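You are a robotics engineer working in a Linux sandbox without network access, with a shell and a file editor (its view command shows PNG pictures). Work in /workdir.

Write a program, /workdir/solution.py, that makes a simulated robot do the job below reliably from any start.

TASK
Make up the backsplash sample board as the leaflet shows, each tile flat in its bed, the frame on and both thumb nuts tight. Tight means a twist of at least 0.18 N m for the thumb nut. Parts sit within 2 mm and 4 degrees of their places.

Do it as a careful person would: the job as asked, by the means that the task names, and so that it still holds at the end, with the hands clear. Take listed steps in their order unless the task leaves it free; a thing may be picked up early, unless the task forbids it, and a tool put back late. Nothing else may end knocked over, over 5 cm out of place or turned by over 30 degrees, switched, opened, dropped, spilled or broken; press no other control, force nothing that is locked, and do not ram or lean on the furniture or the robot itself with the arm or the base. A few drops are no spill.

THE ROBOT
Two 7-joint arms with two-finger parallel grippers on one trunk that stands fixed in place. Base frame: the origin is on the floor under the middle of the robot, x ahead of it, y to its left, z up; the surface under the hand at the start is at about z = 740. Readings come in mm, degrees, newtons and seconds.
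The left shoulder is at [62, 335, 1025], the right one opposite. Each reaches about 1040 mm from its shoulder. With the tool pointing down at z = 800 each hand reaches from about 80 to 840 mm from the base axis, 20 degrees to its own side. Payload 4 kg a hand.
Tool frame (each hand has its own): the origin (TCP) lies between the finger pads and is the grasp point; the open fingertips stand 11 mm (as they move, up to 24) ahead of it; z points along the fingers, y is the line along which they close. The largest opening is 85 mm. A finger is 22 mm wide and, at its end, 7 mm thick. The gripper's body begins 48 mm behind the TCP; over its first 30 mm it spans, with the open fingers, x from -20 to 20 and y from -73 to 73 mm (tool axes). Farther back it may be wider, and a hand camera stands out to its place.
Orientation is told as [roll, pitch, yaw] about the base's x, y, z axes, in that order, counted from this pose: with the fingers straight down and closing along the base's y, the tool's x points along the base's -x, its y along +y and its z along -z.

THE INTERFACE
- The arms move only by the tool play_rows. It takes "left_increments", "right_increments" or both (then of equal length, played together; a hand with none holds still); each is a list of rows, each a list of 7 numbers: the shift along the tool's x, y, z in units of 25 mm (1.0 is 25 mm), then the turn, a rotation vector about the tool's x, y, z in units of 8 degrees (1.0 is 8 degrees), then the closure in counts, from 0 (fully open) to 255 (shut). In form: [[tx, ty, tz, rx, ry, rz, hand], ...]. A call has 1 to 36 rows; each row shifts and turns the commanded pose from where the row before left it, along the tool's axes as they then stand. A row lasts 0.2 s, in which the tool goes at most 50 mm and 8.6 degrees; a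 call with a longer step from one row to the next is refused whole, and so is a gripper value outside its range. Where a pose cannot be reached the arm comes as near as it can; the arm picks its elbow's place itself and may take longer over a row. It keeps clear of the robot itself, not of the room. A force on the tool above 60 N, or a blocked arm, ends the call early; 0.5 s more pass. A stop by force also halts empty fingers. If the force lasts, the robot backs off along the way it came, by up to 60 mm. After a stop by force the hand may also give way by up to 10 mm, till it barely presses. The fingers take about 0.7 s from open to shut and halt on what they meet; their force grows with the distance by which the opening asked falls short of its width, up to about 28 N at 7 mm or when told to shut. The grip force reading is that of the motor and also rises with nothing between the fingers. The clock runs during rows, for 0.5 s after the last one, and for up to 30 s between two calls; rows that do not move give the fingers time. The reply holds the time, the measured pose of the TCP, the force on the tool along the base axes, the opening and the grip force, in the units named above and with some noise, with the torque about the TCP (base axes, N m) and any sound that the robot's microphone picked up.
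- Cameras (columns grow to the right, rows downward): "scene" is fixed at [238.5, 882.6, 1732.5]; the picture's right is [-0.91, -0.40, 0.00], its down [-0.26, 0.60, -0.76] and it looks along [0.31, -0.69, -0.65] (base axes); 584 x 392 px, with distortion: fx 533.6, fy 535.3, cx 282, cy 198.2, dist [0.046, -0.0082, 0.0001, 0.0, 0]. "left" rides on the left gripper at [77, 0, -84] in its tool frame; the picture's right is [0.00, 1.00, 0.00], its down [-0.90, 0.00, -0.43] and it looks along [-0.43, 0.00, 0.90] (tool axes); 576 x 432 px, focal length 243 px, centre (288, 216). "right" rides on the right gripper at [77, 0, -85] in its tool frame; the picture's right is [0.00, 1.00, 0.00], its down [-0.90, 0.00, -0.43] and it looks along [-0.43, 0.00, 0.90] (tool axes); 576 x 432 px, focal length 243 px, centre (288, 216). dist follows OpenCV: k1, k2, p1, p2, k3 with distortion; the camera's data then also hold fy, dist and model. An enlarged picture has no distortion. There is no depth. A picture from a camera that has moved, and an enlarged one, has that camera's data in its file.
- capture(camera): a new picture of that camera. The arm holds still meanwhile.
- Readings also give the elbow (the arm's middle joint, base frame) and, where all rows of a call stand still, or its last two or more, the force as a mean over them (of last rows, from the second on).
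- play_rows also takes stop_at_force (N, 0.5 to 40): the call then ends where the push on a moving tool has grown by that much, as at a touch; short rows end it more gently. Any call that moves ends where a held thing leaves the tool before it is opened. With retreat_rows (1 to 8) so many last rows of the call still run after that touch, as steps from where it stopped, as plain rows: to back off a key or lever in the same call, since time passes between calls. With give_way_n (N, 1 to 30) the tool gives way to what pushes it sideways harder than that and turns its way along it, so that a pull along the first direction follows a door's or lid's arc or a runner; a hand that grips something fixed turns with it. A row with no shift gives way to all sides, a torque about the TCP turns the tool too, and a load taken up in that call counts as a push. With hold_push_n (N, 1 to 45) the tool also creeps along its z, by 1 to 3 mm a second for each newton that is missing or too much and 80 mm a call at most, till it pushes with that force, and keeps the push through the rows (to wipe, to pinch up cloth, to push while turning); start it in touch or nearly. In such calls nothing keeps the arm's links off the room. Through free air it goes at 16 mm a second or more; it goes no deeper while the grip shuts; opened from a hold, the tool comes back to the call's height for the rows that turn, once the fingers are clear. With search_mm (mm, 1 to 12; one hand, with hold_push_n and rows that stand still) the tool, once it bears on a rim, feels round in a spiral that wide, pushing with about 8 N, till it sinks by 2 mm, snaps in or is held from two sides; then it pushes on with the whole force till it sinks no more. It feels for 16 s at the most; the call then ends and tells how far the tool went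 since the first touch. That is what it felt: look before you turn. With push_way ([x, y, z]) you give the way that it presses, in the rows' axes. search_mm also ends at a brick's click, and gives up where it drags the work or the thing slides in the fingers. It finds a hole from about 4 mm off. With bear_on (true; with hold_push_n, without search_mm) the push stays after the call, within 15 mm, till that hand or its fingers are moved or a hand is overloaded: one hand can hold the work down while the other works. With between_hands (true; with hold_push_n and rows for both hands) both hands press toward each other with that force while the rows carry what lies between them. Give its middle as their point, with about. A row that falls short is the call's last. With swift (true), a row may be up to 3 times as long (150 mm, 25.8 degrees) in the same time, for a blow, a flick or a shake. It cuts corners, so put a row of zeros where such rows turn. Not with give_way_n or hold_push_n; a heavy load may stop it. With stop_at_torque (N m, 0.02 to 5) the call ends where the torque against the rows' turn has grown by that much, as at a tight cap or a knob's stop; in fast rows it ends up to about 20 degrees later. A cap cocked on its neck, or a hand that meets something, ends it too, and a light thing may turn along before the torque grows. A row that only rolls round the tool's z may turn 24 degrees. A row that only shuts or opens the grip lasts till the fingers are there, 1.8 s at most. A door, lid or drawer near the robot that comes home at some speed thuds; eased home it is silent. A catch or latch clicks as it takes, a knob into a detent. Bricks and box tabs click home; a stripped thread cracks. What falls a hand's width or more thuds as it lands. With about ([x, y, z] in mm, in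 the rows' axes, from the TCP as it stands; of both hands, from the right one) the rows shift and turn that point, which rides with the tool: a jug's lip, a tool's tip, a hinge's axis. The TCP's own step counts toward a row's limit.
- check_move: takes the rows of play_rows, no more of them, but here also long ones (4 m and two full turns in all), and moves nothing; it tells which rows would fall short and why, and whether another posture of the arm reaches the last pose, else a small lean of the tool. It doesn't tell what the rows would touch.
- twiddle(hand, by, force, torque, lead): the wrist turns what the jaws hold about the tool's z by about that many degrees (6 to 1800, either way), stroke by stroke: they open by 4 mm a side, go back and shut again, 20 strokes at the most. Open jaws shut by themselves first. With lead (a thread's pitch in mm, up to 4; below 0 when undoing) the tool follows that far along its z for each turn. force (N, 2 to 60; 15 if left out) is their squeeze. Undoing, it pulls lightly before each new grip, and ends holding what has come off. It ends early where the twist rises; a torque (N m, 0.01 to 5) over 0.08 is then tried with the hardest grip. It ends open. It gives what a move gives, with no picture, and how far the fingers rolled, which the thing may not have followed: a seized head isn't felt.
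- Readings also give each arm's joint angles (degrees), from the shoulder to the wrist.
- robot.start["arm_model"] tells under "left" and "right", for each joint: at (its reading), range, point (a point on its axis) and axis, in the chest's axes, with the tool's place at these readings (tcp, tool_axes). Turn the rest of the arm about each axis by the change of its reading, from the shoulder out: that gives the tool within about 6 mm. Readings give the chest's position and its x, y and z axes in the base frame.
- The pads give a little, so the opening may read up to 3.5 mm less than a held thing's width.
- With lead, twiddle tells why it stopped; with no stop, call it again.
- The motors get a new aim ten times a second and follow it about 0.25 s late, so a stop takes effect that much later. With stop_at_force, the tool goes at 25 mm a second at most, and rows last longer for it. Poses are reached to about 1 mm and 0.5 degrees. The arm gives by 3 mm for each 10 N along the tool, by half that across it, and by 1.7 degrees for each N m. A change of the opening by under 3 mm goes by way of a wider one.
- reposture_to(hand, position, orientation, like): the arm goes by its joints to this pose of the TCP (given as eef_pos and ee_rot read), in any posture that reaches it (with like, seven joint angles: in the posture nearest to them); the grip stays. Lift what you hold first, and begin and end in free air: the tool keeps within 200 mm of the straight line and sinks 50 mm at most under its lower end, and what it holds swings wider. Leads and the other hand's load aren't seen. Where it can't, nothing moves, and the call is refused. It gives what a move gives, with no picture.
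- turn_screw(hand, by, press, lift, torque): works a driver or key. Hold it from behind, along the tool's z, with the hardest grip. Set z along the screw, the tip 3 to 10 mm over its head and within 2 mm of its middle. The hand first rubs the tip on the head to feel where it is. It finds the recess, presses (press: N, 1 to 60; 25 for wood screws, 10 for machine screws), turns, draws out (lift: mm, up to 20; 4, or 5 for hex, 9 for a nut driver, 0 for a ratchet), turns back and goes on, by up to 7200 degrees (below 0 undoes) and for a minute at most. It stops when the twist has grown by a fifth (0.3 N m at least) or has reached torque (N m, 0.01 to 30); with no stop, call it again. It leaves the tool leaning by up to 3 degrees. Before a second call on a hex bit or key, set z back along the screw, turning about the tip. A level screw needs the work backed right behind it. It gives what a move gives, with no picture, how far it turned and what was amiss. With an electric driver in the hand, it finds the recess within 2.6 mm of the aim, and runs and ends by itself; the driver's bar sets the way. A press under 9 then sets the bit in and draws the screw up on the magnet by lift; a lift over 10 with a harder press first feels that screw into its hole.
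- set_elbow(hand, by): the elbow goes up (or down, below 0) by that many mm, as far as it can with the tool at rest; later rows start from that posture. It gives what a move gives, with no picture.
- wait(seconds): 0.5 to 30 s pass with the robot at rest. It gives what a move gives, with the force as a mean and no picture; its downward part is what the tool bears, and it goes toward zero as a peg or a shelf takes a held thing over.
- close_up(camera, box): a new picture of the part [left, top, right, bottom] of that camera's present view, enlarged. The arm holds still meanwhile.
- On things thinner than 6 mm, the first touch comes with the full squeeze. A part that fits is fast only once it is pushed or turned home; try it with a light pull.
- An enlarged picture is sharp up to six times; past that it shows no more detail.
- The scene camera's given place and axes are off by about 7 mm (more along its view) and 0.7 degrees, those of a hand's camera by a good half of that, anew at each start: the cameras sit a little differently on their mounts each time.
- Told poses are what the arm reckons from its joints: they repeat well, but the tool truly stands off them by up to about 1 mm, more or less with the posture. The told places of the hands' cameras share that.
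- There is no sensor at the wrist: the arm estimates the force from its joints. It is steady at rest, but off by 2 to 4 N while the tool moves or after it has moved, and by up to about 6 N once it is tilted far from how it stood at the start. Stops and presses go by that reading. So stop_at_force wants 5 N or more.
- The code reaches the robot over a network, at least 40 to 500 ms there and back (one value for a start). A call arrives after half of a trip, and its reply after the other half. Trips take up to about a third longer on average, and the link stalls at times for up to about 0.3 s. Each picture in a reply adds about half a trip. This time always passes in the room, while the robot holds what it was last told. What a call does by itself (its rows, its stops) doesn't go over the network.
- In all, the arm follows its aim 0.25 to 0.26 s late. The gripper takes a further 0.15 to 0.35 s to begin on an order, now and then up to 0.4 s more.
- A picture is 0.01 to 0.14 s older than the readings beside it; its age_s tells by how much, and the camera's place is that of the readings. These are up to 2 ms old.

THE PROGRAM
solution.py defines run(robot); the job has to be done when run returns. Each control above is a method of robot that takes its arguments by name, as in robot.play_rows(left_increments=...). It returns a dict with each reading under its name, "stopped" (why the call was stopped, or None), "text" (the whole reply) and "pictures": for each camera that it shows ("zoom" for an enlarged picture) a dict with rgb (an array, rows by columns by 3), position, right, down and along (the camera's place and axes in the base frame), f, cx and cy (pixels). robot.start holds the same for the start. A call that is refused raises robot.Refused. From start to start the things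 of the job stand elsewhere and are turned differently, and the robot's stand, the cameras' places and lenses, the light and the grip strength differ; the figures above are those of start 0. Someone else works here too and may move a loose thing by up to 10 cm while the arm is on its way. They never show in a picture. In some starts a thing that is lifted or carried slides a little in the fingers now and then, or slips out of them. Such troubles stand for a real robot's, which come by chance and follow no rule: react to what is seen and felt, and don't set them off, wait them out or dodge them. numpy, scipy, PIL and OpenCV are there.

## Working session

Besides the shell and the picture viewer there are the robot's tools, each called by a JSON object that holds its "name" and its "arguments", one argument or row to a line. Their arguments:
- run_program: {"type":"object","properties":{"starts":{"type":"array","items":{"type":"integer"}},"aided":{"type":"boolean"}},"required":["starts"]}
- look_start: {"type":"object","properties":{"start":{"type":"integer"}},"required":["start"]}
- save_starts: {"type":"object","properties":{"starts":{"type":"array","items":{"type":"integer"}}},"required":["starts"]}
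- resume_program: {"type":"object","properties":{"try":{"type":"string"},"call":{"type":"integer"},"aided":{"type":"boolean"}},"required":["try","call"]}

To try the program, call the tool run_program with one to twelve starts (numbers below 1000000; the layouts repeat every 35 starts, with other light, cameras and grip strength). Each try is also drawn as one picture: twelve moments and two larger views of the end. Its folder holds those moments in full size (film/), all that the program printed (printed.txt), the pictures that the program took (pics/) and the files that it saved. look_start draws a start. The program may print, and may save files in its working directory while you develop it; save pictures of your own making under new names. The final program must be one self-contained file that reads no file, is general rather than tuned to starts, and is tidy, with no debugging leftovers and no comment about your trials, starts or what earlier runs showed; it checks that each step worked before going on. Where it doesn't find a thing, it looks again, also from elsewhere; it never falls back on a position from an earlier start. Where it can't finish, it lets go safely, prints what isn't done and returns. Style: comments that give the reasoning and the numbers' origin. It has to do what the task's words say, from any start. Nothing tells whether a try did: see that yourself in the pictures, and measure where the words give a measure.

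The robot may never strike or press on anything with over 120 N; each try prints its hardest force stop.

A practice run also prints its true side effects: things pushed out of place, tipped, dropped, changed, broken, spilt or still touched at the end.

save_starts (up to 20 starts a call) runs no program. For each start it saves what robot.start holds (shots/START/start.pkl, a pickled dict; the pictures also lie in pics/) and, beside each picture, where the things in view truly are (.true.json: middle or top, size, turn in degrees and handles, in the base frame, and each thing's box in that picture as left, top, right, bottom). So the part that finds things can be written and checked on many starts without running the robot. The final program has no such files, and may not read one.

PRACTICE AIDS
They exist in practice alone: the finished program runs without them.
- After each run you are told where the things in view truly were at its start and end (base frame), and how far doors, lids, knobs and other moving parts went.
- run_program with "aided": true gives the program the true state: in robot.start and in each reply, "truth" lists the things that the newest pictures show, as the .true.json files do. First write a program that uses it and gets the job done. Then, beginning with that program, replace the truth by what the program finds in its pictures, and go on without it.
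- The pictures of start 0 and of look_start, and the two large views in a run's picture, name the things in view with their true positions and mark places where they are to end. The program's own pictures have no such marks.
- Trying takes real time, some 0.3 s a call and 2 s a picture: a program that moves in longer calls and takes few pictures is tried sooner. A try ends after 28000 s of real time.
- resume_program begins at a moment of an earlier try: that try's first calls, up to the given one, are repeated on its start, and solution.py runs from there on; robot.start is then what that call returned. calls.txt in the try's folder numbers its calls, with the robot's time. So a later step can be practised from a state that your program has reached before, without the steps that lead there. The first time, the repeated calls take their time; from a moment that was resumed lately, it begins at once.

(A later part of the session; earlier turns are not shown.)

View /workdir/runs/002_start1/pics/000_scene.png

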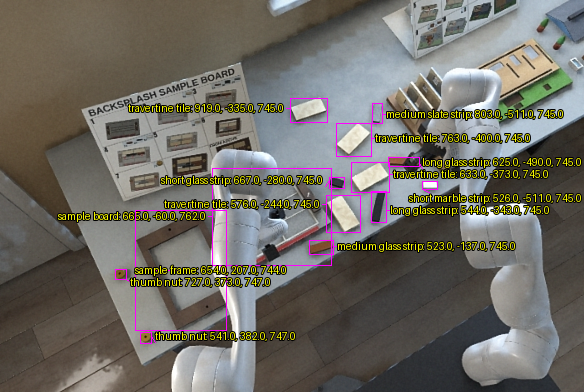

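```bash
cd /workdir; cat > tab.py <<'E'
import json,pickle,glob,numpy as np
for s in range(35):
    th={}
    for c in ['scene','left','right']:
        for t in json.load(open(f'shots/{s}/pics/000_{c}.true.json'))['things']:
            th[(t['name'],tuple(t['centre']))]=t
    d=pickle.load(open(f'shots/{s}/start.pkl','rb'))
    print('==',s,d['left_eef_pos'],d['left_ee_rot'],d['right_eef_pos'],d['right_ee_rot'],d['chest position'],d['chest axes'][0],d['pictures']['scene']['position'],d['pictures']['left']['f'],d['pictures']['left']['rgb'].shape)
    print('   ','; '.join(f"{k[0]} {t['centre'][0]:.0f},{t['centre'][1]:.0f},{t['centre'][2]:.0f} y{t['yaw']:.0f}"+(f" {t['size']}" if 'board' in k[0] or 'frame' in k[0] else '') for k,t in sorted(th.items())))
E
python3 tab.py
```

```text
== 0 [375.4, 26.2, 1013.6] [-0.1, 0.0, 0.0] [518.7, -510.6, 1000.9] [-0.1, -0.1, -0.1] [0.0, -0.0, 1024.8] [1.0, 0.0, 0.0] [ 238.5  882.6 1732.5] 242.6 (432, 576, 3)
    long glass strip 547,-382,745 y-85; long glass strip 595,-401,745 y-92; medium glass strip 661,-370,745 y-39; medium slate strip 673,-573,745 y178; model end wall 610,-637,780 y0; model partition 610,-679,780 y0; sample board 641,-102,762 y-87 [280.0, 194.0, 44.0]; sample frame 675,198,744 y0 [276.0, 190.0, 9.0]; short glass strip 542,-578,745 y-98; short marble strip 581,-486,745 y8; thumb nut 597,327,747 y-180; thumb nut 896,340,747 y-144; travertine tile 671,-483,745 y-85; travertine tile 698,-295,745 y173; travertine tile 774,-409,745 y-172; travertine tile 897,-449,745 y-133
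== 1 [541.1, 51.8, 1086.5] [0.0, 0.0, 0.0] [515.3, -407.3, 1015.0] [0.0, 0.0, 0.1] [-0.0, 0.0, 1024.8] [1.0, 0.0004, 0.0] [ 201.2  188.5 2166.6] 242.6 (432, 576, 3)
    long glass strip 544,-343,745 y-45; long glass strip 625,-490,745 y57; medium glass strip 523,-137,745 y77; medium slate strip 803,-511,745 y140; model end wall 610,-587,780 y0; model partition 610,-629,780 y0; sample board 665,-60,762 y-90 [280.0, 194.0, 44.0]; sample frame 654,207,744 y-1 [276.0, 190.0, 9.0]; short glass strip 667,-280,745 y-138; short marble strip 526,-511,745 y-119; thumb nut 541,382,747 y164; thumb nut 727,373,747 y-171; travertine tile 576,-244,745 y-1; travertine tile 633,-373,745 y91; travertine tile 763,-400,745 y-73; travertine tile 919,-335,745 y-98
== 2 [376.0, 0.9, 1004.5] [0.0, 0.0, 0.0] [420.8, -344.9, 1079.5] [0.0, -0.1, -0.1] [0.1, -0.0, 1024.9] [1.0, 0.0004, 0.0] [ 480.4  664.2 1568.9] 242.6 (432, 576, 3)
    long glass strip 511,-430,745 y90; long glass strip 580,-450,745 y86; medium glass strip 535,-222,745 y-157; medium slate strip 553,-550,745 y179; sample board 711,-123,762 y-84 [280.0, 194.0, 44.0]; sample frame 678,170,744 y-3 [276.0, 190.0, 9.0]; short glass strip 574,-329,745 y128; short marble strip 716,-560,745 y132; thumb nut 665,321,747 y-10; thumb nut 729,360,747 y150; travertine tile 665,-466,745 y132; travertine tile 793,-351,745 y-89; travertine tile 924,-345,745 y152; travertine tile 940,-488,745 y-159
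== 3 [448.4, 101.3, 1048.1] [0.0, 0.0, 0.1] [466.8, -278.9, 1041.2] [-0.1, -0.2, -0.1] [0.0, -0.2, 1024.7] [1.0, 0.0004, 0.0] [  17.4 -396.6 1542.1] 242.6 (432, 576, 3)
    long glass strip 534,-254,745 y105; long glass strip 536,43,745 y102; medium glass strip 885,-305,745 y51; medium slate strip 654,-398,745 y135; model end wall 610,-487,780 y0; model partition 610,-529,780 y0; sample board 714,36,762 y-93 [280.0, 194.0, 44.0]; sample frame 676,310,744 y1 [276.0, 190.0, 9.0]; short glass strip 535,-85,745 y-55; short marble strip 541,-391,745 y-159; thumb nut 525,496,747 y147; thumb nut 609,468,747 y52; travertine tile 605,-203,745 y-90; travertine tile 628,-297,745 y-177; travertine tile 682,-201,745 y-97; travertine tile 749,-343,745 y-103
== 4 [521.4, 154.3, 1021.2] [0.0, 0.0, 0.0] [422.1, -183.1, 1084.2] [0.0, 0.0, 0.0] [-0.2, -0.0, 1024.8] [1.0, 0.0, 0.0] [ 509.9  730.4 1554.4] 242.6 (432, 576, 3)
    long glass strip 546,-289,745 y-89; long glass strip 552,-193,745 y163; medium glass strip 804,-18,745 y90; medium slate strip 592,-402,745 y-75; sample board 642,43,762 y-84 [280.0, 194.0, 44.0]; sample frame 676,317,744 y4 [276.0, 190.0, 9.0]; short glass strip 785,-118,745 y-83; short marble strip 773,-211,745 y10; thumb nut 573,454,747 y153; thumb nut 656,487,747 y-64; travertine tile 658,-352,745 y-96; travertine tile 683,-190,745 y-85; travertine tile 757,-375,745 y87; travertine tile 906,-239,745 y68
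== 5 [516.7, 169.7, 987.5] [0.0, -0.1, 0.1] [481.6, -251.9, 1043.2] [0.0, 0.0, 0.0] [-0.1, -0.2, 1024.7] [1.0, 0.0004, 0.0] [ 317.7 1474.4 1866.7] 242.6 (432, 576, 3)
    long glass strip 531,-240,745 y-98; long glass strip 580,-252,745 y-95; medium glass strip 536,-157,745 y13; medium slate strip 519,-393,745 y52; model end wall 610,-487,780 y0; model partition 610,-529,780 y0; sample board 688,28,762 y-1 [280.0, 194.0, 44.0]; sample frame 684,285,744 y11 [276.0, 190.0, 9.0]; short glass strip 595,-155,745 y-93; short marble strip 842,-399,745 y69; thumb nut 679,450,747 y-136; thumb nut 767,465,747 y130; travertine tile 652,-178,745 y-85; travertine tile 674,-356,745 y82; travertine tile 751,-332,745 y-90; travertine tile 830,-171,745 y-24
== 6 [455.0, 64.4, 1093.8] [0.0, 0.0, 0.0] [451.0, -303.3, 1082.8] [0.0, 0.0, 0.0] [0.0, -0.1, 1024.8] [1.0, 0.0004, 0.0] [ 256.9 -842.7 1453.6] 242.6 (432, 576, 3)
    long glass strip 546,-351,745 y-102; long glass strip 635,-227,745 y-155; medium glass strip 730,-251,745 y87; medium slate strip 788,-245,745 y-126; sample board 668,-60,762 y-5 [280.0, 194.0, 44.0]; sample frame 670,162,744 y1 [276.0, 190.0, 9.0]; short glass strip 817,-366,745 y93; short marble strip 610,-526,745 y-155; thumb nut 524,307,747 y161; thumb nut 712,319,747 y131; travertine tile 639,-324,745 y29; travertine tile 684,-524,745 y-97; travertine tile 754,-361,745 y-102; travertine tile 842,-489,745 y-134
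== 7 [519.5, 159.6, 998.6] [-0.1, -0.2, 0.0] [494.8, -224.6, 1031.1] [0.1, 0.1, 0.0] [0.0, 0.1, 1024.9] [1.0, 0.0, 0.0] [ 150.8 -926.1 1767.9] 242.6 (432, 576, 3)
    long glass strip 526,-327,745 y-118; long glass strip 595,-168,745 y119; medium glass strip 530,-163,745 y89; medium slate strip 556,-417,745 y167; model end wall 610,-487,780 y0; model end wall 760,-487,780 y0; model partition 610,-529,780 y0; sample board 654,48,762 y-91 [280.0, 194.0, 44.0]; sample frame 715,323,744 y-3 [276.0, 190.0, 9.0]; short glass strip 595,-272,745 y103; short marble strip 757,-199,745 y-69; thumb nut 533,323,747 y133; travertine tile 658,-362,745 y-83; travertine tile 676,-172,745 y-87; travertine tile 760,-362,745 y80; travertine tile 816,-87,745 y-70
== 8 [455.1, 296.2, 1060.6] [0.0, 0.0, 0.0] [440.6, -132.6, 1050.0] [0.0, -0.1, 0.0] [0.3, -0.2, 1024.7] [1.0, 0.0004, 0.0] [ 154.1 -563.1 1921.3] 242.6 (432, 576, 3)
    long glass strip 533,-42,745 y-76; long glass strip 595,-31,745 y-83; medium glass strip 834,0,745 y-64; medium slate strip 569,-139,745 y100; model end wall 610,-287,780 y0; model partition 610,-329,780 y0; sample board 723,239,762 y89 [280.0, 194.0, 44.0]; sample frame 683,516,744 y1 [276.0, 190.0, 9.0]; short glass strip 782,-224,745 y170; short marble strip 556,-218,745 y-72; thumb nut 530,293,747 y-25; thumb nut 531,674,747 y113; travertine tile 574,162,745 y83; travertine tile 659,-173,745 y-94; travertine tile 681,29,745 y-96; travertine tile 774,-152,745 y178
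== 9 [508.4, 192.2, 1013.1] [0.0, 0.0, 0.0] [505.1, -275.9, 1021.2] [0.0, 0.0, 0.0] [-0.0, 0.0, 1025.0] [1.0, 0.0, 0.0] [ 275.1 -683.3 1510. ] 242.6 (432, 576, 3)
    long glass strip 543,-345,745 y167; long glass strip 594,-251,745 y-91; medium glass strip 531,-173,745 y86; medium slate strip 602,-409,745 y13; model end wall 610,-487,780 y0; model partition 610,-529,780 y0; sample board 656,46,762 y-87 [280.0, 194.0, 44.0]; sample frame 670,312,744 y1 [276.0, 190.0, 9.0]; short glass strip 855,-241,745 y-161; short marble strip 529,-415,745 y162; thumb nut 555,445,747 y146; thumb nut 718,446,747 y68; travertine tile 663,-171,745 y-83; travertine tile 673,-350,745 y0; travertine tile 783,-150,745 y14; travertine tile 787,-361,745 y-117
== 10 [444.5, 117.7, 1089.3] [0.0, -0.2, 0.0] [448.7, -307.2, 1083.5] [0.0, 0.0, -0.1] [0.2, -0.1, 1024.8] [1.0, 0.0004, 0.0] [ 538.8  772.3 1532.7] 242.6 (432, 576, 3)
    long glass strip 513,-322,745 y-79; long glass strip 586,-266,745 y-95; medium glass strip 531,-89,745 y-86; medium slate strip 654,-424,745 y-9; model end wall 610,-487,780 y0; model partition 610,-529,780 y0; sample board 691,41,762 y-90 [280.0, 194.0, 44.0]; sample frame 672,322,744 y7 [276.0, 190.0, 9.0]; short glass strip 596,-152,745 y91; short marble strip 572,-388,745 y124; thumb nut 526,478,747 y71; thumb nut 631,470,747 y-158; travertine tile 653,-317,745 y-96; travertine tile 673,-197,745 y-89; travertine tile 753,-212,745 y-102; travertine tile 757,-379,745 y-45
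== 11 [443.5, 119.5, 1073.8] [0.0, 0.1, 0.0] [561.5, -320.0, 991.8] [0.0, 0.0, 0.0] [-0.1, -0.1, 1024.7] [1.0, 0.0004, 0.0] [ 194.3 1083.6 1678.7] 242.6 (432, 576, 3)
    long glass strip 515,-30,745 y-84; long glass strip 583,-218,745 y-64; medium glass strip 565,-137,745 y7; medium slate strip 554,-320,745 y-22; model end wall 610,-487,780 y0; model partition 610,-529,780 y0; sample board 665,40,762 y-90 [280.0, 194.0, 44.0]; sample frame 685,333,744 y2 [276.0, 190.0, 9.0]; short glass strip 806,136,745 y-29; short marble strip 537,-409,745 y46; thumb nut 563,464,747 y88; thumb nut 781,499,747 y143; travertine tile 645,-396,745 y-172; travertine tile 701,-291,745 y-142; travertine tile 749,-163,745 y-146; travertine tile 845,-357,745 y-172
== 12 [433.8, 151.8, 1070.2] [0.0, 0.0, 0.0] [466.4, -278.5, 1015.0] [0.0, 0.0, 0.1] [0.1, -0.0, 1024.8] [1.0, 0.0004, 0.0] [ 276.6 -749.1 2012.4] 242.6 (432, 576, 3)
    long glass strip 566,-162,745 y-85; long glass strip 639,-417,745 y-20; medium glass strip 532,36,745 y-91; medium slate strip 526,-393,745 y169; model end wall 610,-487,780 y0; model partition 610,-529,780 y0; sample board 671,47,762 y-91 [280.0, 194.0, 44.0]; sample frame 693,340,744 y180 [276.0, 190.0, 9.0]; short glass strip 526,127,745 y-179; short marble strip 649,-289,745 y177; thumb nut 584,480,747 y-101; thumb nut 644,481,747 y130; travertine tile 722,-297,745 y-85; travertine tile 725,-176,745 y-86; travertine tile 813,-296,745 y101; travertine tile 814,-408,745 y19
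== 13 [450.5, 91.7, 1081.4] [0.0, 0.0, 0.0] [453.2, -300.5, 1066.7] [-0.2, -0.2, -0.1] [-0.0, 0.1, 1024.7] [1.0, 0.0004, 0.0] [ -73.7  933.1 1566.6] 242.6 (432, 576, 3)
    long glass strip 526,-367,745 y-89; long glass strip 593,-297,745 y-75; medium glass strip 536,-249,745 y-83; medium slate strip 585,-399,745 y-98; model end wall 610,-537,780 y0; model partition 610,-579,780 y0; sample board 692,-16,762 y-86 [280.0, 194.0, 44.0]; sample frame 672,258,744 y3 [276.0, 190.0, 9.0]; short glass strip 532,-167,745 y136; short marble strip 699,-335,745 y-171; thumb nut 507,393,747 y70; thumb nut 622,432,747 y112; travertine tile 671,-233,745 y-84; travertine tile 706,-422,745 y38; travertine tile 790,-240,745 y101; travertine tile 829,-411,745 y98
== 14 [522.4, 149.2, 1037.8] [0.0, 0.0, 0.1] [478.5, -257.1, 1062.3] [0.1, 0.0, 0.0] [0.0, -0.0, 1024.8] [1.0, 0.0004, 0.0] [ 335.2 -705.6 1967.3] 242.6 (432, 576, 3)
    long glass strip 534,-389,745 y155; long glass strip 591,-176,745 y-93; medium glass strip 534,-178,745 y-72; medium slate strip 682,-396,745 y72; model end wall 610,-487,780 y0; model partition 610,-529,780 y0; sample board 646,34,762 y-174 [280.0, 194.0, 44.0]; sample frame 698,292,744 y-10 [276.0, 190.0, 9.0]; short glass strip 610,-406,745 y98; short marble strip 747,-316,745 y-119; thumb nut 624,456,747 y-53; thumb nut 699,459,747 y148; travertine tile 592,-312,745 y3; travertine tile 663,-152,745 y-101; travertine tile 796,-156,745 y-81; travertine tile 854,-350,745 y-83
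== 15 [442.6, 122.8, 1085.7] [0.0, 0.0, 0.0] [459.1, -291.1, 1050.1] [0.0, 0.0, 0.0] [0.0, -0.1, 1024.6] [1.0, 0.0004, 0.0] [ 240.5  731.2 1522.8] 242.6 (432, 576, 3)
    long glass strip 539,-324,745 y98; long glass strip 831,-216,745 y89; medium glass strip 543,-12,745 y-135; medium slate strip 687,-300,745 y49; model end wall 610,-487,780 y0; model partition 610,-529,780 y0; sample board 709,38,762 y-93 [280.0, 194.0, 44.0]; sample frame 666,308,744 y2 [276.0, 190.0, 9.0]; short glass strip 569,-139,745 y-119; short marble strip 551,-424,745 y-160; thumb nut 522,455,747 y-107; thumb nut 654,472,747 y-83; travertine tile 607,-328,745 y-88; travertine tile 665,-177,745 y-91; travertine tile 745,-384,745 y-3; travertine tile 768,-176,745 y-91
== 16 [538.4, 73.5, 1089.1] [0.0, 0.0, 0.0] [522.1, -441.7, 1006.0] [0.0, 0.0, 0.1] [-0.1, -0.1, 1024.7] [1.0, 0.0004, 0.0] [   33.3 -1135.7  2255.4] 242.6 (432, 576, 3)
    long glass strip 522,-435,745 y-60; long glass strip 591,-450,745 y-96; medium glass strip 562,-325,745 y146; medium slate strip 617,-566,745 y-156; model end wall 610,-637,780 y0; model partition 610,-679,780 y0; sample board 665,-108,762 y-98 [280.0, 194.0, 44.0]; sample frame 653,178,744 y6 [276.0, 190.0, 9.0]; short glass strip 511,-247,745 y-50; short marble strip 526,-559,745 y-81; thumb nut 627,333,747 y-159; thumb nut 778,366,747 y-124; travertine tile 672,-369,745 y-79; travertine tile 679,-484,745 y179; travertine tile 760,-343,745 y-97; travertine tile 887,-396,745 y131
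== 17 [437.7, 139.8, 1046.7] [0.0, 0.0, -0.1] [503.1, -205.4, 996.8] [0.0, -0.1, 0.1] [0.1, -0.0, 1024.7] [1.0, 0.0004, 0.0] [ 177.3  933.5 1911.6] 242.6 (432, 576, 3)
    long glass strip 540,-138,745 y-93; long glass strip 586,-149,745 y-89; medium glass strip 529,-26,745 y116; medium slate strip 599,-309,745 y-91; model end wall 610,-387,780 y0; model partition 610,-429,780 y0; sample board 689,141,762 y-97 [280.0, 194.0, 44.0]; sample frame 703,425,744 y-6 [276.0, 190.0, 9.0]; short glass strip 823,-78,745 y28; short marble strip 517,-266,745 y57; thumb nut 519,376,747 y176; thumb nut 690,581,747 y44; travertine tile 667,-268,745 y-100; travertine tile 667,-80,745 y-94; travertine tile 743,-105,745 y-90; travertine tile 766,-286,745 y55
== 18 [437.7, 140.7, 1087.5] [-0.1, 0.0, 0.0] [487.8, -309.2, 1066.8] [0.0, 0.0, -0.1] [-0.0, -0.1, 1024.8] [1.0, 0.0, 0.0] [ 278.3  128.6 1825.1] 242.6 (432, 576, 3)
    long glass strip 534,-308,745 y-72; long glass strip 600,-272,745 y-92; medium glass strip 522,42,745 y65; medium slate strip 542,-405,745 y-121; model end wall 610,-487,780 y0; model partition 610,-529,780 y0; sample board 682,33,762 y-88 [280.0, 194.0, 44.0]; sample frame 654,326,744 y9 [276.0, 190.0, 9.0]; short glass strip 582,-148,745 y126; short marble strip 622,-411,745 y-168; thumb nut 513,472,747 y-174; thumb nut 731,482,747 y-112; travertine tile 691,-183,745 y-37; travertine tile 697,-320,745 y15; travertine tile 799,-194,745 y100; travertine tile 821,-323,745 y-81
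== 19 [503.5, 204.7, 1003.9] [0.0, 0.0, 0.0] [491.2, -232.2, 1014.4] [0.1, -0.1, 0.0] [0.1, 0.0, 1024.7] [1.0, 0.0, 0.0] [ 491.8  867.5 1442.7] 242.6 (432, 576, 3)
    long glass strip 529,-253,745 y-86; long glass strip 587,-323,745 y81; medium glass strip 529,-138,745 y49; medium slate strip 554,-411,745 y161; model end wall 610,-487,780 y0; model partition 610,-529,780 y0; sample board 659,99,762 y-1 [280.0, 194.0, 44.0]; sample frame 650,322,744 y1 [276.0, 190.0, 9.0]; short glass strip 847,-381,745 y162; short marble strip 806,-237,745 y75; thumb nut 549,469,747 y-9; thumb nut 676,488,747 y-106; travertine tile 643,-158,745 y-96; travertine tile 654,-286,745 y-91; travertine tile 741,-229,745 y84; travertine tile 765,-108,745 y-39
== 20 [519.5, 159.3, 1016.2] [0.0, 0.0, 0.0] [487.7, -240.0, 1050.3] [0.0, -0.1, 0.0] [-0.2, 0.1, 1024.6] [1.0, 0.0004, 0.0] [ 209.7  899.7 1440.2] 242.6 (432, 576, 3)
    long glass strip 538,-174,745 y-87; long glass strip 654,-99,745 y-144; medium glass strip 531,5,745 y41; medium slate strip 588,-291,745 y43; model end wall 610,-387,780 y0; model partition 610,-429,780 y0; sample board 685,119,762 y-90 [280.0, 194.0, 44.0]; sample frame 645,423,744 y1 [276.0, 190.0, 9.0]; short glass strip 532,100,745 y-166; short marble strip 526,-289,745 y99; thumb nut 534,248,747 y140; thumb nut 545,570,747 y-163; travertine tile 665,-225,745 y-92; travertine tile 758,-122,745 y-106; travertine tile 882,-282,745 y138; travertine tile 894,-102,745 y-141
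== 21 [540.2, 58.7, 1081.6] [0.0, 0.1, 0.1] [463.4, -285.0, 1072.8] [0.0, 0.0, 0.0] [-0.1, -0.2, 1024.7] [1.0, 0.0004, 0.0] [ 204.1 -722.3 1584.7] 242.6 (432, 576, 3)
    long glass strip 501,-319,745 y-92; long glass strip 612,-429,745 y44; medium glass strip 547,-339,745 y-88; medium slate strip 916,-372,745 y-9; sample board 667,-112,762 y12 [280.0, 194.0, 44.0]; sample frame 677,182,744 y-5 [276.0, 190.0, 9.0]; short glass strip 594,-299,745 y-89; short marble strip 521,-431,745 y24; thumb nut 610,326,747 y88; thumb nut 822,331,747 y-178; travertine tile 562,-532,745 y-149; travertine tile 719,-489,745 y-63; travertine tile 733,-311,745 y152; travertine tile 831,-502,745 y-58
== 22 [446.1, 109.6, 1065.4] [0.0, 0.0, 0.0] [483.3, -249.4, 1029.5] [0.0, 0.0, 0.1] [0.1, -0.1, 1024.6] [1.0, 0.0004, 0.0] [ 257.9 1037.4 1707. ] 242.6 (432, 576, 3)
    long glass strip 522,-398,745 y58; long glass strip 802,-472,745 y-19; medium glass strip 719,-417,745 y-82; medium slate strip 534,-210,745 y151; model end wall 610,-537,780 y0; model partition 610,-579,780 y0; sample board 677,24,762 y6 [280.0, 194.0, 44.0]; sample frame 717,261,744 y-6 [276.0, 190.0, 9.0]; short glass strip 840,-135,745 y83; short marble strip 508,-476,745 y-5; thumb nut 532,183,747 y-12; thumb nut 702,425,747 y-119; travertine tile 618,-347,745 y-100; travertine tile 649,-168,745 y-173; travertine tile 764,-251,745 y-87; travertine tile 949,-344,745 y96
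== 23 [450.5, 91.8, 1033.8] [0.0, 0.0, 0.0] [488.9, -237.4, 1041.9] [0.1, -0.1, 0.0] [0.1, 0.2, 1024.7] [1.0, 0.0004, 0.0] [ -28.   982.5 1626.1] 242.6 (432, 576, 3)
    long glass strip 532,-238,745 y101; long glass strip 592,-279,745 y-107; medium glass strip 529,-74,745 y-101; medium slate strip 540,-396,745 y-132; model end wall 610,-487,780 y0; model partition 610,-529,780 y0; sample board 665,40,762 y-90 [280.0, 194.0, 44.0]; sample frame 692,294,744 y0 [276.0, 190.0, 9.0]; short glass strip 819,-11,745 y-18; short marble strip 745,-390,745 y158; thumb nut 505,448,747 y-60; thumb nut 646,470,747 y-12; travertine tile 665,-325,745 y-92; travertine tile 667,-203,745 y-79; travertine tile 796,-196,745 y-24; travertine tile 843,-346,745 y-138
== 24 [492.0, 230.2, 1067.4] [0.0, 0.1, 0.0] [495.4, -223.3, 1016.2] [0.1, -0.1, 0.0] [0.0, -0.0, 1024.9] [1.0, 0.0004, 0.0] [ 538.1 -694.8 1576.7] 242.6 (432, 576, 3)
    long glass strip 602,-248,745 y-92; long glass strip 914,-308,745 y-70; medium glass strip 537,-205,745 y5; medium slate strip 574,-377,745 y-66; model end wall 610,-487,780 y0; model partition 610,-529,780 y0; sample board 670,19,762 y-90 [280.0, 194.0, 44.0]; sample frame 681,284,744 y2 [276.0, 190.0, 9.0]; short glass strip 816,-258,745 y71; short marble strip 523,-41,745 y-156; thumb nut 532,462,747 y102; thumb nut 641,458,747 y-100; travertine tile 659,-348,745 y-90; travertine tile 711,-206,745 y24; travertine tile 741,-323,745 y-95; travertine tile 813,-116,745 y95
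== 25 [449.9, 93.2, 1088.4] [0.0, 0.0, 0.0] [457.1, -293.5, 1040.1] [0.0, 0.0, 0.0] [-0.1, 0.1, 1024.7] [1.0, 0.0004, 0.0] [  25.1 1143.4 2126.8] 242.6 (432, 576, 3)
    long glass strip 526,-86,745 y80; long glass strip 592,-317,745 y-93; medium glass strip 537,38,745 y-65; medium slate strip 592,-447,745 y-179; model end wall 610,-537,780 y0; model partition 610,-579,780 y0; sample board 698,-17,762 y-79 [280.0, 194.0, 44.0]; sample frame 717,261,744 y0 [276.0, 190.0, 9.0]; short glass strip 539,-253,745 y-85; short marble strip 537,-332,745 y43; thumb nut 517,132,747 y-10; thumb nut 528,417,747 y159; travertine tile 658,-242,745 y-96; travertine tile 717,-410,745 y-114; travertine tile 783,-227,745 y-16; travertine tile 880,-440,745 y-68
== 26 [376.1, 9.7, 1047.9] [0.0, 0.0, 0.0] [451.9, -435.6, 1052.2] [-0.1, -0.1, -0.1] [0.1, 0.1, 1024.9] [1.0, 0.0, 0.0] [ 423.8 -944.1 1537.4] 242.6 (432, 576, 3)
    long glass strip 573,-499,745 y-89; long glass strip 641,-439,745 y-72; medium glass strip 573,-370,745 y-121; medium slate strip 651,-555,745 y-106; model end wall 660,-687,780 y0; sample board 658,-178,762 y91 [280.0, 194.0, 44.0]; sample frame 717,80,744 y0 [276.0, 190.0, 9.0]; short glass strip 901,-595,745 y148; short marble strip 592,-618,745 y-56; thumb nut 656,259,747 y66; thumb nut 739,238,747 y-20; travertine tile 713,-403,745 y-88; travertine tile 745,-543,745 y-77; travertine tile 844,-350,745 y51; travertine tile 920,-519,745 y162
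== 27 [475.8, 262.6, 1078.0] [0.0, 0.0, 0.0] [514.4, -174.0, 1029.8] [0.0, -0.1, 0.1] [0.1, -0.0, 1024.8] [1.0, 0.0, 0.0] [  95.9 1137.8 1560. ] 242.6 (432, 576, 3)
    long glass strip 528,-136,745 y-97; long glass strip 584,-148,745 y-103; medium glass strip 593,-37,745 y-92; medium slate strip 538,-26,745 y-71; model end wall 610,-387,780 y0; model partition 610,-429,780 y0; sample board 670,138,762 y175 [280.0, 194.0, 44.0]; sample frame 670,412,744 y1 [276.0, 190.0, 9.0]; short glass strip 839,-29,745 y-132; short marble strip 637,-255,745 y-125; thumb nut 577,550,747 y-11; thumb nut 683,282,747 y-147; travertine tile 661,-77,745 y-75; travertine tile 723,-277,745 y-106; travertine tile 745,-94,745 y-98; travertine tile 849,-123,745 y108
== 28 [457.7, 48.8, 1001.6] [0.0, 0.0, 0.1] [539.7, -319.8, 993.5] [0.0, -0.1, 0.0] [-0.0, 0.2, 1024.9] [1.0, 0.0004, 0.0] [ -97.  1275.6 1843.3] 242.6 (432, 576, 3)
    long glass strip 507,-179,745 y88; long glass strip 545,-532,745 y171; medium glass strip 551,-354,745 y-58; medium slate strip 611,-439,745 y53; model end wall 610,-587,780 y0; model partition 610,-629,780 y0; sample board 642,-62,762 y-93 [280.0, 194.0, 44.0]; sample frame 721,228,744 y-6 [276.0, 190.0, 9.0]; short glass strip 584,-264,745 y-117; short marble strip 533,-439,745 y-100; thumb nut 671,394,747 y170; thumb nut 796,27,747 y-20; travertine tile 663,-277,745 y-96; travertine tile 747,-343,745 y-97; travertine tile 812,-200,745 y92; travertine tile 847,-480,745 y94
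== 29 [521.6, 151.4, 1006.0] [-0.1, 0.2, -0.1] [473.5, -266.5, 1015.5] [0.0, 0.0, 0.0] [-0.2, -0.1, 1024.7] [1.0, 0.0004, 0.0] [ 554.9  817.9 1436.3] 242.6 (432, 576, 3)
    long glass strip 550,-333,745 y-97; long glass strip 786,-191,745 y-5; medium glass strip 545,-154,745 y-76; medium slate strip 608,-353,745 y-81; model end wall 610,-487,780 y0; model partition 610,-529,780 y0; sample board 668,43,762 y-91 [280.0, 194.0, 44.0]; sample frame 680,316,744 y0 [276.0, 190.0, 9.0]; short glass strip 510,94,745 y13; short marble strip 742,-364,745 y139; thumb nut 508,257,747 y-160; thumb nut 665,458,747 y-161; travertine tile 654,-166,745 y139; travertine tile 672,-304,745 y-97; travertine tile 772,-275,745 y173; travertine tile 910,-258,745 y-140
== 30 [454.6, 69.8, 1026.5] [0.0, 0.0, 0.1] [441.8, -316.6, 1048.3] [0.0, 0.0, 0.0] [0.0, 0.0, 1024.7] [1.0, 0.0004, 0.0] [ 613.7  780.7 1438.7] 242.6 (432, 576, 3)
    long glass strip 521,-394,745 y-88; long glass strip 649,-297,745 y79; medium glass strip 530,-191,745 y-119; medium slate strip 571,-448,745 y-97; model end wall 610,-587,780 y0; model partition 610,-629,780 y0; sample board 685,-60,762 y-82 [280.0, 194.0, 44.0]; sample frame 665,228,744 y-3 [276.0, 190.0, 9.0]; short glass strip 509,-61,745 y-126; short marble strip 557,-264,745 y-51; thumb nut 573,382,747 y56; thumb nut 725,386,747 y-95; travertine tile 656,-452,745 y-99; travertine tile 785,-281,745 y-98; travertine tile 810,-450,745 y-122; travertine tile 896,-305,745 y102
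== 31 [478.1, 257.5, 1036.7] [0.0, -0.1, 0.1] [517.7, -165.5, 988.9] [0.0, 0.0, 0.0] [-0.2, 0.0, 1024.8] [1.0, 0.0004, 0.0] [ 160.2  795.6 1503.1] 242.6 (432, 576, 3)
    long glass strip 532,-172,745 y-80; long glass strip 613,-186,745 y-2; medium glass strip 527,59,745 y147; medium slate strip 588,-56,745 y-11; model end wall 610,-387,780 y0; model partition 610,-429,780 y0; sample board 722,126,762 y-87 [280.0, 194.0, 44.0]; sample frame 776,426,744 y3 [276.0, 190.0, 9.0]; short glass strip 571,192,745 y37; short marble strip 574,-304,745 y173; thumb nut 528,246,747 y-176; thumb nut 803,578,747 y160; travertine tile 645,-272,745 y-82; travertine tile 676,-93,745 y-85; travertine tile 776,-110,745 y-145; travertine tile 862,-253,745 y-22
== 32 [441.3, 128.7, 1056.8] [-0.1, 0.0, 0.0] [510.2, -189.1, 1049.0] [0.1, -0.1, -0.1] [-0.1, 0.0, 1024.7] [1.0, 0.0, 0.0] [ 135.7  850.3 1468.4] 242.6 (432, 576, 3)
    long glass strip 558,-93,745 y-93; long glass strip 809,-46,745 y83; medium glass strip 523,39,745 y-98; medium slate strip 499,-267,745 y-87; model end wall 610,-387,780 y0; model partition 610,-429,780 y0; sample board 668,120,762 y-91 [280.0, 194.0, 44.0]; sample frame 662,399,744 y6 [276.0, 190.0, 9.0]; short glass strip 531,145,745 y-179; short marble strip 693,-211,745 y5; thumb nut 514,214,747 y-109; thumb nut 657,560,747 y-103; travertine tile 579,-221,745 y-54; travertine tile 632,-99,745 y-88; travertine tile 773,-289,745 y-35; travertine tile 795,-168,745 y-72
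== 33 [439.0, 137.1, 1046.6] [0.0, 0.0, 0.0] [501.9, -207.1, 1007.6] [0.0, 0.1, 0.1] [-0.1, 0.1, 1024.8] [1.0, 0.0004, 0.0] [ 269.5  791.  1469.8] 242.6 (432, 576, 3)
    long glass strip 532,-152,745 y-98; long glass strip 658,-399,745 y-178; medium glass strip 558,-347,745 y-99; medium slate strip 540,-268,745 y-157; model end wall 610,-487,780 y0; model partition 610,-529,780 y0; sample board 665,40,762 y-90 [280.0, 194.0, 44.0]; sample frame 681,315,744 y-3 [276.0, 190.0, 9.0]; short glass strip 796,9,745 y100; short marble strip 504,-381,745 y92; thumb nut 566,454,747 y61; thumb nut 691,490,747 y5; travertine tile 642,-313,745 y-129; travertine tile 669,-181,745 y-90; travertine tile 784,-287,745 y-176; travertine tile 816,-170,745 y69
== 34 [375.9, -6.1, 984.4] [0.0, 0.0, 0.0] [563.2, -496.9, 987.2] [0.0, 0.0, 0.1] [-0.2, 0.0, 1024.9] [1.0, 0.0004, 0.0] [ 305.3  870.3 1706.2] 242.6 (432, 576, 3)
    long glass strip 587,-453,745 y-85; long glass strip 700,-393,745 y-57; medium glass strip 581,-137,745 y0; medium slate strip 599,-541,745 y17; model end wall 660,-687,780 y0; model partition 660,-729,780 y0; sample board 740,-160,762 y-84 [280.0, 194.0, 44.0]; sample frame 721,124,744 y7 [276.0, 190.0, 9.0]; short glass strip 591,-257,745 y7; short marble strip 607,-606,745 y53; thumb nut 605,277,747 y164; thumb nut 766,275,747 y162; travertine tile 709,-515,745 y-101; travertine tile 837,-606,745 y179; travertine tile 867,-517,745 y11; travertine tile 879,-410,745 y10
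```

```bash
cd /workdir; cat > mont.py <<'E'
import cv2,numpy as np,pickle
for k in range(0,35,12):
    ims=[]
    for s in range(k,min(k+12,35)):
        d=pickle.load(open(f'shots/{s}/start.pkl','rb'))
        im=cv2.resize(d['pictures']['scene']['rgb'][:,:,::-1],(584,392)).copy()
        cv2.putText(im,str(s),(5,25),0,1,(0,255,255),2)
        ims.append(im)
    while len(ims)<12: ims.append(ims[0]*0)
    cv2.imwrite(f'pics/m{k}.png',np.vstack([np.hstack(ims[i:i+3]) for i in range(0,12,3)]))
E
python3 mont.py
```

```text
(no output)
```

View /workdir/pics/m0.png

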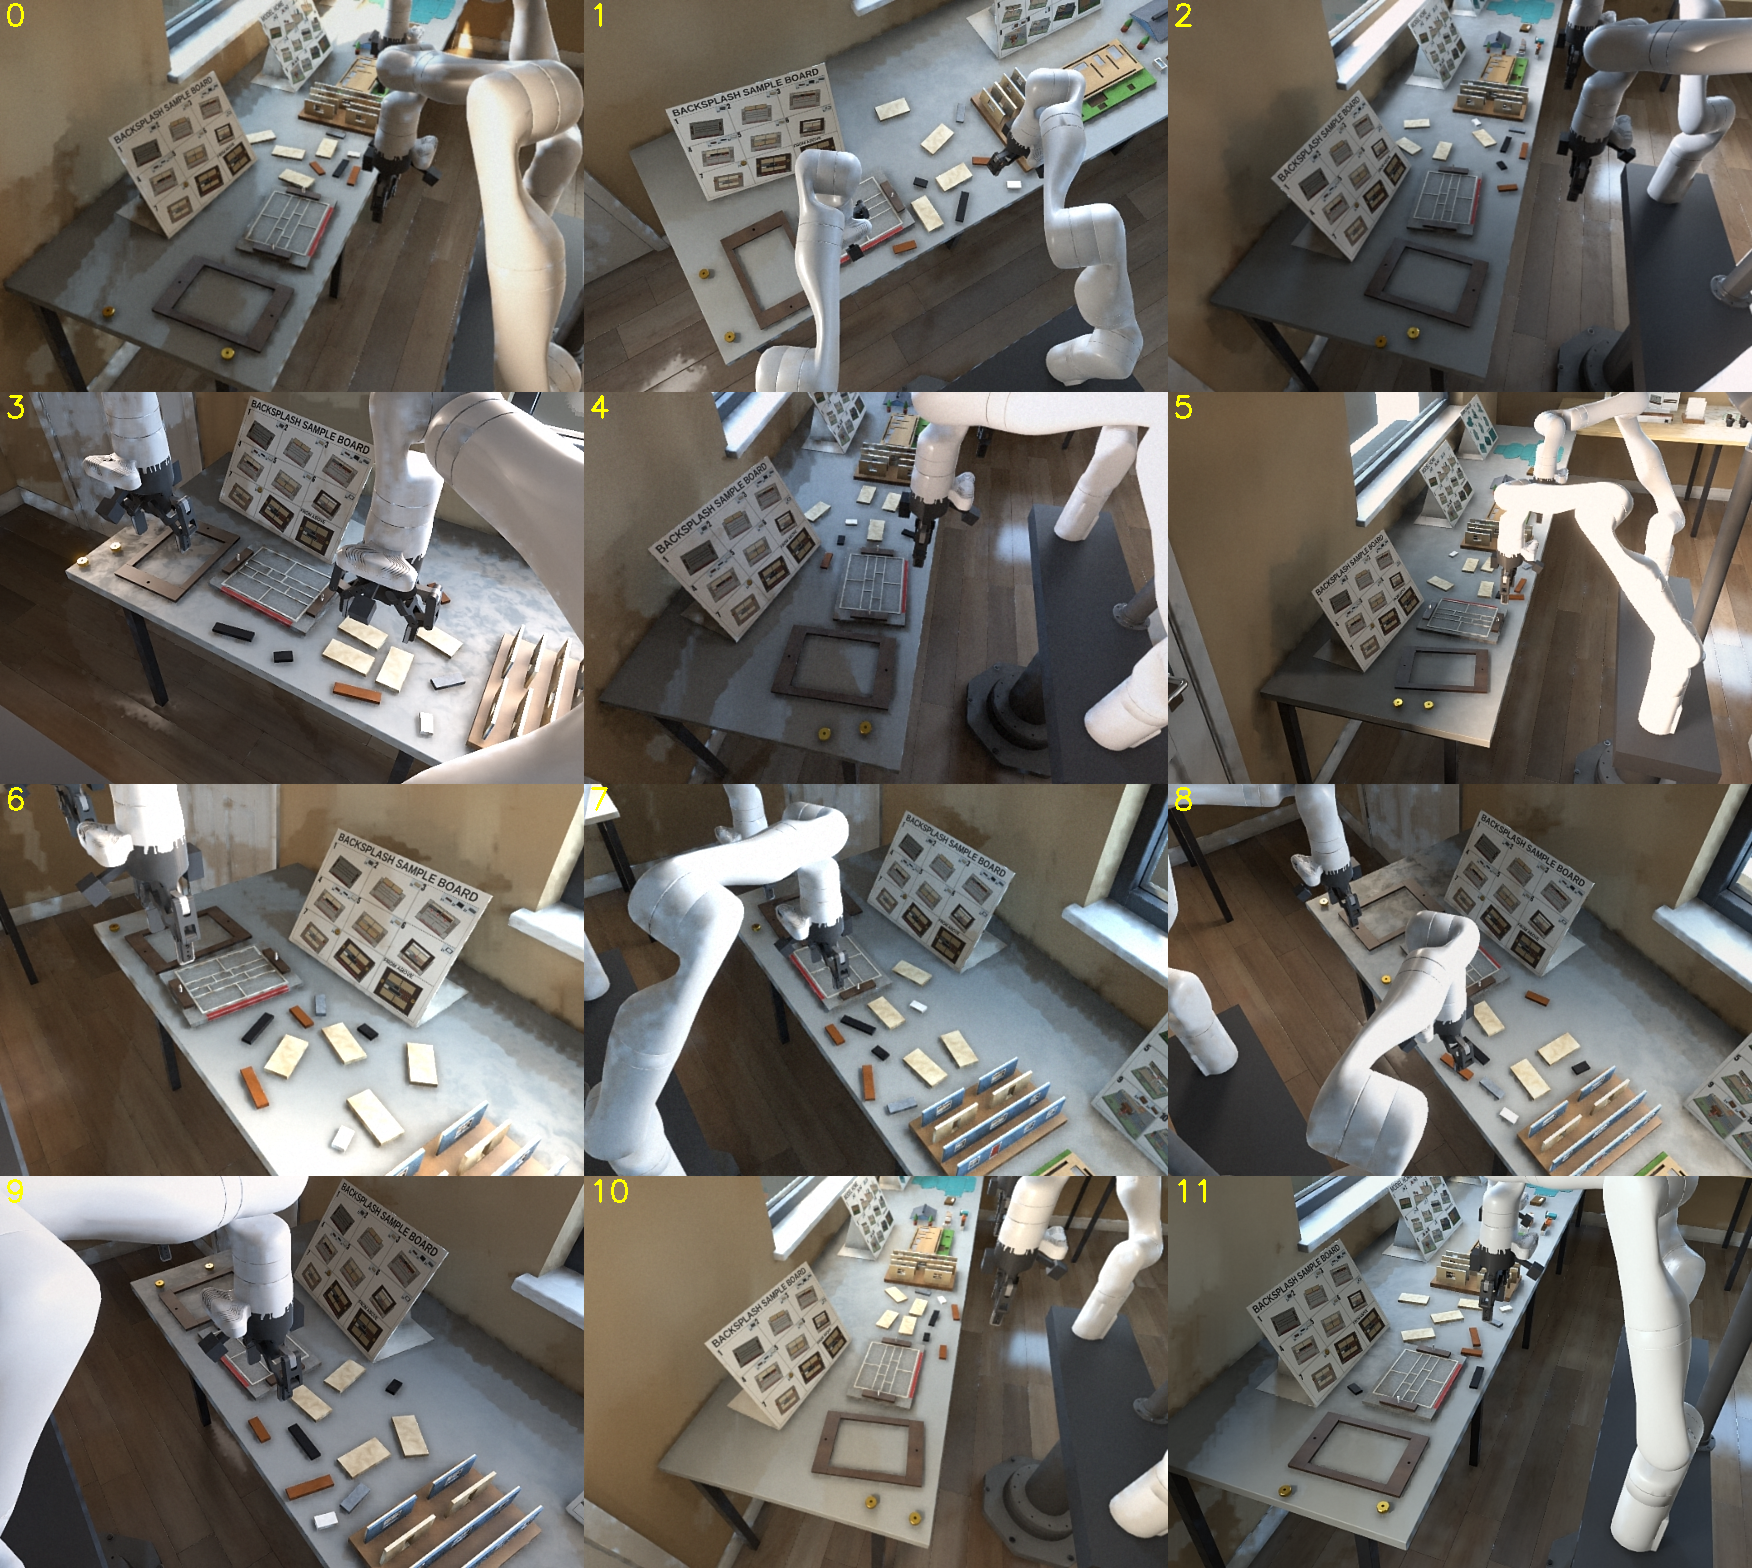

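```bash
cd /workdir; cat > lib0.py <<'E'
import numpy as np, cv2, time, pickle
from scipy.spatial.transform import Rotation as Rot
R0=np.diag([-1.,1.,-1.])
def rpy2R(r): return Rot.from_euler('xyz',r,degrees=True).as_matrix()@R0
def R2rpy(R): return Rot.from_matrix(R@R0.T).as_euler('xyz',degrees=True)
class Rb:
    def __init__(s,robot):
        s.r=robot; s.last=robot.start; s.cl={'left':0,'right':0}
    def pose(s,h): return np.array(s.last[h+'_eef_pos'],float), rpy2R(s.last[h+'_ee_rot'])
    def rows(s,h,p,R,step=45,ang=8,cl=None):
        p0,Ra=s.pose(h); cl=s.cl[h] if cl is None else cl
        rv=Rot.from_matrix(Ra.T@R).as_rotvec()
        n=int(max(1,np.ceil(np.linalg.norm(p-p0)/step),np.ceil(np.degrees(np.linalg.norm(rv))/ang)))
        out=[];Rc=Ra
        for i in range(n):
            out.append(list(Rc.T@(p-p0)/n/25)+list(np.degrees(rv)/n/8)+[cl])
            Rc=Rc@Rot.from_rotvec(rv/n).as_matrix()
        s.cl[h]=cl
        return [[float(v) for v in r] for r in out]
    def play(s,h,rows,**k):
        for i in range(0,len(rows),36):
            s.last=s.r.play_rows(**{h+'_increments':rows[i:i+36]},**k)
        return s.last
    def go(s,h,p,rpy,step=45,cl=None,**k):
        R=rpy2R(rpy) if np.ndim(rpy)==1 else rpy
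        r=s.play(h,s.rows(h,np.array(p,float),R,step,cl=cl),**k)
        print('go',h,np.round(p,1),'->',r[h+'_eef_pos'],r[h+'_ee_rot'],r[h+'_contact_force'],r[h+'_opening'],r['stopped'],'t',r['time'],list(r.get('pictures',{})),r[h+'_joint angles'])
        return r
E
cat lib0.py > solution.py; cat >> solution.py <<'E'
def run(robot):
    b=Rb(robot)
    r=robot.close_up(camera='scene',box=[280,30,500,230])
    print(r['text'])
    print({k:v for k,v in r['pictures']['zoom'].items() if k!='rgb'}, r['pictures']['zoom']['rgb'].shape)
    b.go('right',[450,-450,1050],[0,0,0])
    r=b.go('left',[640,-20,1040],[0,-25,0])
    print(r['text'])
    r=robot.capture(camera='left')
    print(r['text'])
    r=robot.close_up(camera='left',box=[144,60,432,276])
    print(r['text'])
E
```

```text
(no output)
```

{"name": "run_program", "arguments": {
  "starts": [6],
  "aided": true
}}

```text
start 6: the program ran to its end; ended at 3 s after 5 calls; force stops 0; side effects: none; picture: runs/004_start6/film.png
truly, at the start (base frame, mm): sample board middle [668.0, -60.0, 762.0], turned -5.0 degrees; travertine tile middle [639.0, -324.0, 745.0], turned 29.0 degrees; travertine tile middle [684.0, -524.0, 745.0], turned -97.0 degrees; medium slate strip middle [788.0, -245.0, 745.0], turned -126.0 degrees; short glass strip middle [817.0, -366.0, 745.0], turned 93.0 degrees; long glass strip middle [546.0, -351.0, 745.0], turned -102.0 degrees; short marble strip middle [610.0, -526.0, 745.0], turned -155.0 degrees; long glass strip middle [635.0, -227.0, 745.0], turned -155.0 degrees; medium glass strip middle [730.0, -251.0, 745.0], turned 87.0 degrees; travertine tile middle [754.0, -361.0, 745.0], turned -102.0 degrees; travertine tile middle [842.0, -489.0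, 745.0], turned -134.0 degrees; sample frame middle [670.0, 162.0, 744.0], turned 1.0 degrees; thumb nut middle [524.0, 307.0, 747.0], turned 161.0 degrees; thumb nut middle [712.0, 319.0, 747.0], turned 131.0 degrees
truly, at the end (base frame, mm): sample board middle [668.0, -60.0, 762.0], turned -5.0 degrees; travertine tile middle [639.0, -324.0, 745.0], turned 29.0 degrees; travertine tile middle [684.0, -524.0, 745.0], turned -97.0 degrees; medium slate strip middle [788.0, -245.0, 745.0], turned -126.0 degrees; short glass strip middle [817.0, -366.0, 745.0], turned 93.0 degrees; long glass strip middle [546.0, -351.0, 745.0], turned -102.0 degrees; short marble strip middle [610.0, -526.0, 745.0], turned -155.0 degrees; long glass strip middle [635.0, -227.0, 745.0], turned -155.0 degrees; medium glass strip middle [730.0, -251.0, 745.0], turned 87.0 degrees; travertine tile middle [754.0, -361.0, 745.0], turned -102.0 degrees; travertine tile middle [842.0, -489.0, 745.0], turned -134.0 degrees; sample frame middle [670.0, 162.0, 744.0], turned 1.0 degrees; thumb nut middle [524.0, 307.0, 747.0], turned 161.0 degrees; thumb nut middle [712.0, 319.0, 747.0], turned 131.0 degrees; model end wall middle [610.0, -637.0, 780.0], turned 0.0 degrees; model partition middle [610.0, -679.0, 780.0], turned 0.0 degrees
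1.97 times; it has an f, cx and cy of its own
{'position': array([ 256.9, -842.7, 1453.6]), 'right': array([ 0.8125, -0.583 ,  0.    ]), 'down': array([-0.3733, -0.5202, -0.7682]), 'along': array([ 0.4478,  0.6241, -0.6403]), 'f': 939.1, 'cx': 80.9, 'cy': 328.8, 'age_s': 0.12} (391, 584, 3)
go right [ 450 -450 1050] -> [449.8, -451.2, 1050.3] [0.3, 0.0, 0.1] [-2.6, 0.5, 0.1] 85.3 None t 1.4 [] [-65.2, 38.4, -86.3, 87.7, 38.1, 89.3, 159.6]
go left [ 640  -20 1040] -> [640.1, -20.0, 1039.6] [-0.2, -24.8, 0.1] [0.4, 2.3, -0.1] 85.3 None t 3.2 [] [32.5, 38.4, -11.1, 58.6, 24.7, 65.6, 133.1]
time: 3.2
left_eef_pos: [640.1, -20.0, 1039.6]
left_ee_rot: [-0.2, -24.8, 0.1]
left_contact_force: [0.4, 2.3, -0.1]
left_torque: [-0.18, -0.12, -0.28]
left_opening: 85.3
left_gripper_force: 0.1
left_joint angles: [32.5, 38.4, -11.1, 58.6, 24.7, 65.6, 133.1]
left_elbow: [283.0, 195.0, 1354.9]
right_eef_pos: [450.1, -450.5, 1050.1]
right_ee_rot: [0.0, 0.0, 0.0]
right_contact_force: [-0.8, 1.0, 0.3]
right_torque: [-0.48, -0.07, 0.06]
right_opening: 85.3
right_gripper_force: 0.1
right_joint angles: [-65.0, 38.2, -86.2, 87.8, 38.1, 89.3, 159.4]
right_elbow: [156.8, -566.1, 1358.9]
left joints allow a turn about the tool's z of: [50.0, -350.0]
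chest position: [0.0, -0.1, 1024.8]
chest axes: [[1.0, -0.0001, 0.0], [0.0001, 1.0, 0.0], [0.0, 0.0, 1.0]]
taken
2.00 times; it has an f, cx and cy of its own
```

```bash
cd /workdir; ls -R runs/004_start6; cat runs/004_start6/calls.txt; head -c 1500 runs/004_start6/printed.txt
```

```text
runs/004_start6:
calls.txt
film
film.png
pics
printed.txt
solution.py

runs/004_start6/film:
00_0s.png
01_0s.png
02_0s.png
03_0s.png
04_0s.png
05_0s.png
06_3s.png
07_3s.png
08_3s.png
09_3s.png
10_3s.png
11_3s.png

runs/004_start6/pics:
000_left.json
000_left.png
000_right.json
000_right.png
000_scene.json
000_scene.png
001_zoom.json
001_zoom.png
004_left.json
004_left.png
005_zoom.json
005_zoom.png
1 0.1 s close_up
2 1.4 s play_rows
3 3.2 s play_rows
4 3.2 s capture
5 3.3 s close_up
1.97 times; it has an f, cx and cy of its own
{'position': array([ 256.9, -842.7, 1453.6]), 'right': array([ 0.8125, -0.583 ,  0.    ]), 'down': array([-0.3733, -0.5202, -0.7682]), 'along': array([ 0.4478,  0.6241, -0.6403]), 'f': 939.1, 'cx': 80.9, 'cy': 328.8, 'age_s': 0.12} (391, 584, 3)
go right [ 450 -450 1050] -> [449.8, -451.2, 1050.3] [0.3, 0.0, 0.1] [-2.6, 0.5, 0.1] 85.3 None t 1.4 [] [-65.2, 38.4, -86.3, 87.7, 38.1, 89.3, 159.6]
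go left [ 640  -20 1040] -> [640.1, -20.0, 1039.6] [-0.2, -24.8, 0.1] [0.4, 2.3, -0.1] 85.3 None t 3.2 [] [32.5, 38.4, -11.1, 58.6, 24.7, 65.6, 133.1]
time: 3.2
left_eef_pos: [640.1, -20.0, 1039.6]
left_ee_rot: [-0.2, -24.8, 0.1]
left_contact_force: [0.4, 2.3, -0.1]
left_torque: [-0.18, -0.12, -0.28]
left_opening: 85.3
left_gripper_force: 0.1
left_joint angles: [32.5, 38.4, -11.1, 58.6, 24.7, 65.6, 133.1]
left_elbow: [283.0, 195.0, 1354.9]
right_eef_pos: [450.1, -450.5, 1050.1]
right_ee_rot: [0.0, 0.0, 0.0]
right_contact_force: [-0.8, 1.0, 0.3]
right_torque: [-0.48, -0.07, 0.06]
right_opening: 85.3
right_gripper_force: 0.1
right_joint angles: [-65.0, 38.2, -86.2, 87.8, 38.1, 89.3, 159.4]
right_elbow: [156.8, -566.1, 1358.9]
left joints allow a turn about the tool's z of: [50.0, -350.0]
chest position: [0.0, -0.1, 1024.8]
chest axes: [[1.0, -0.0001, 0.0], [0.0001, 1.0, 0.0], [0.0, 0.0, 1.0]]
taken
2.00 times; it has an f, cx and cy of its own
```

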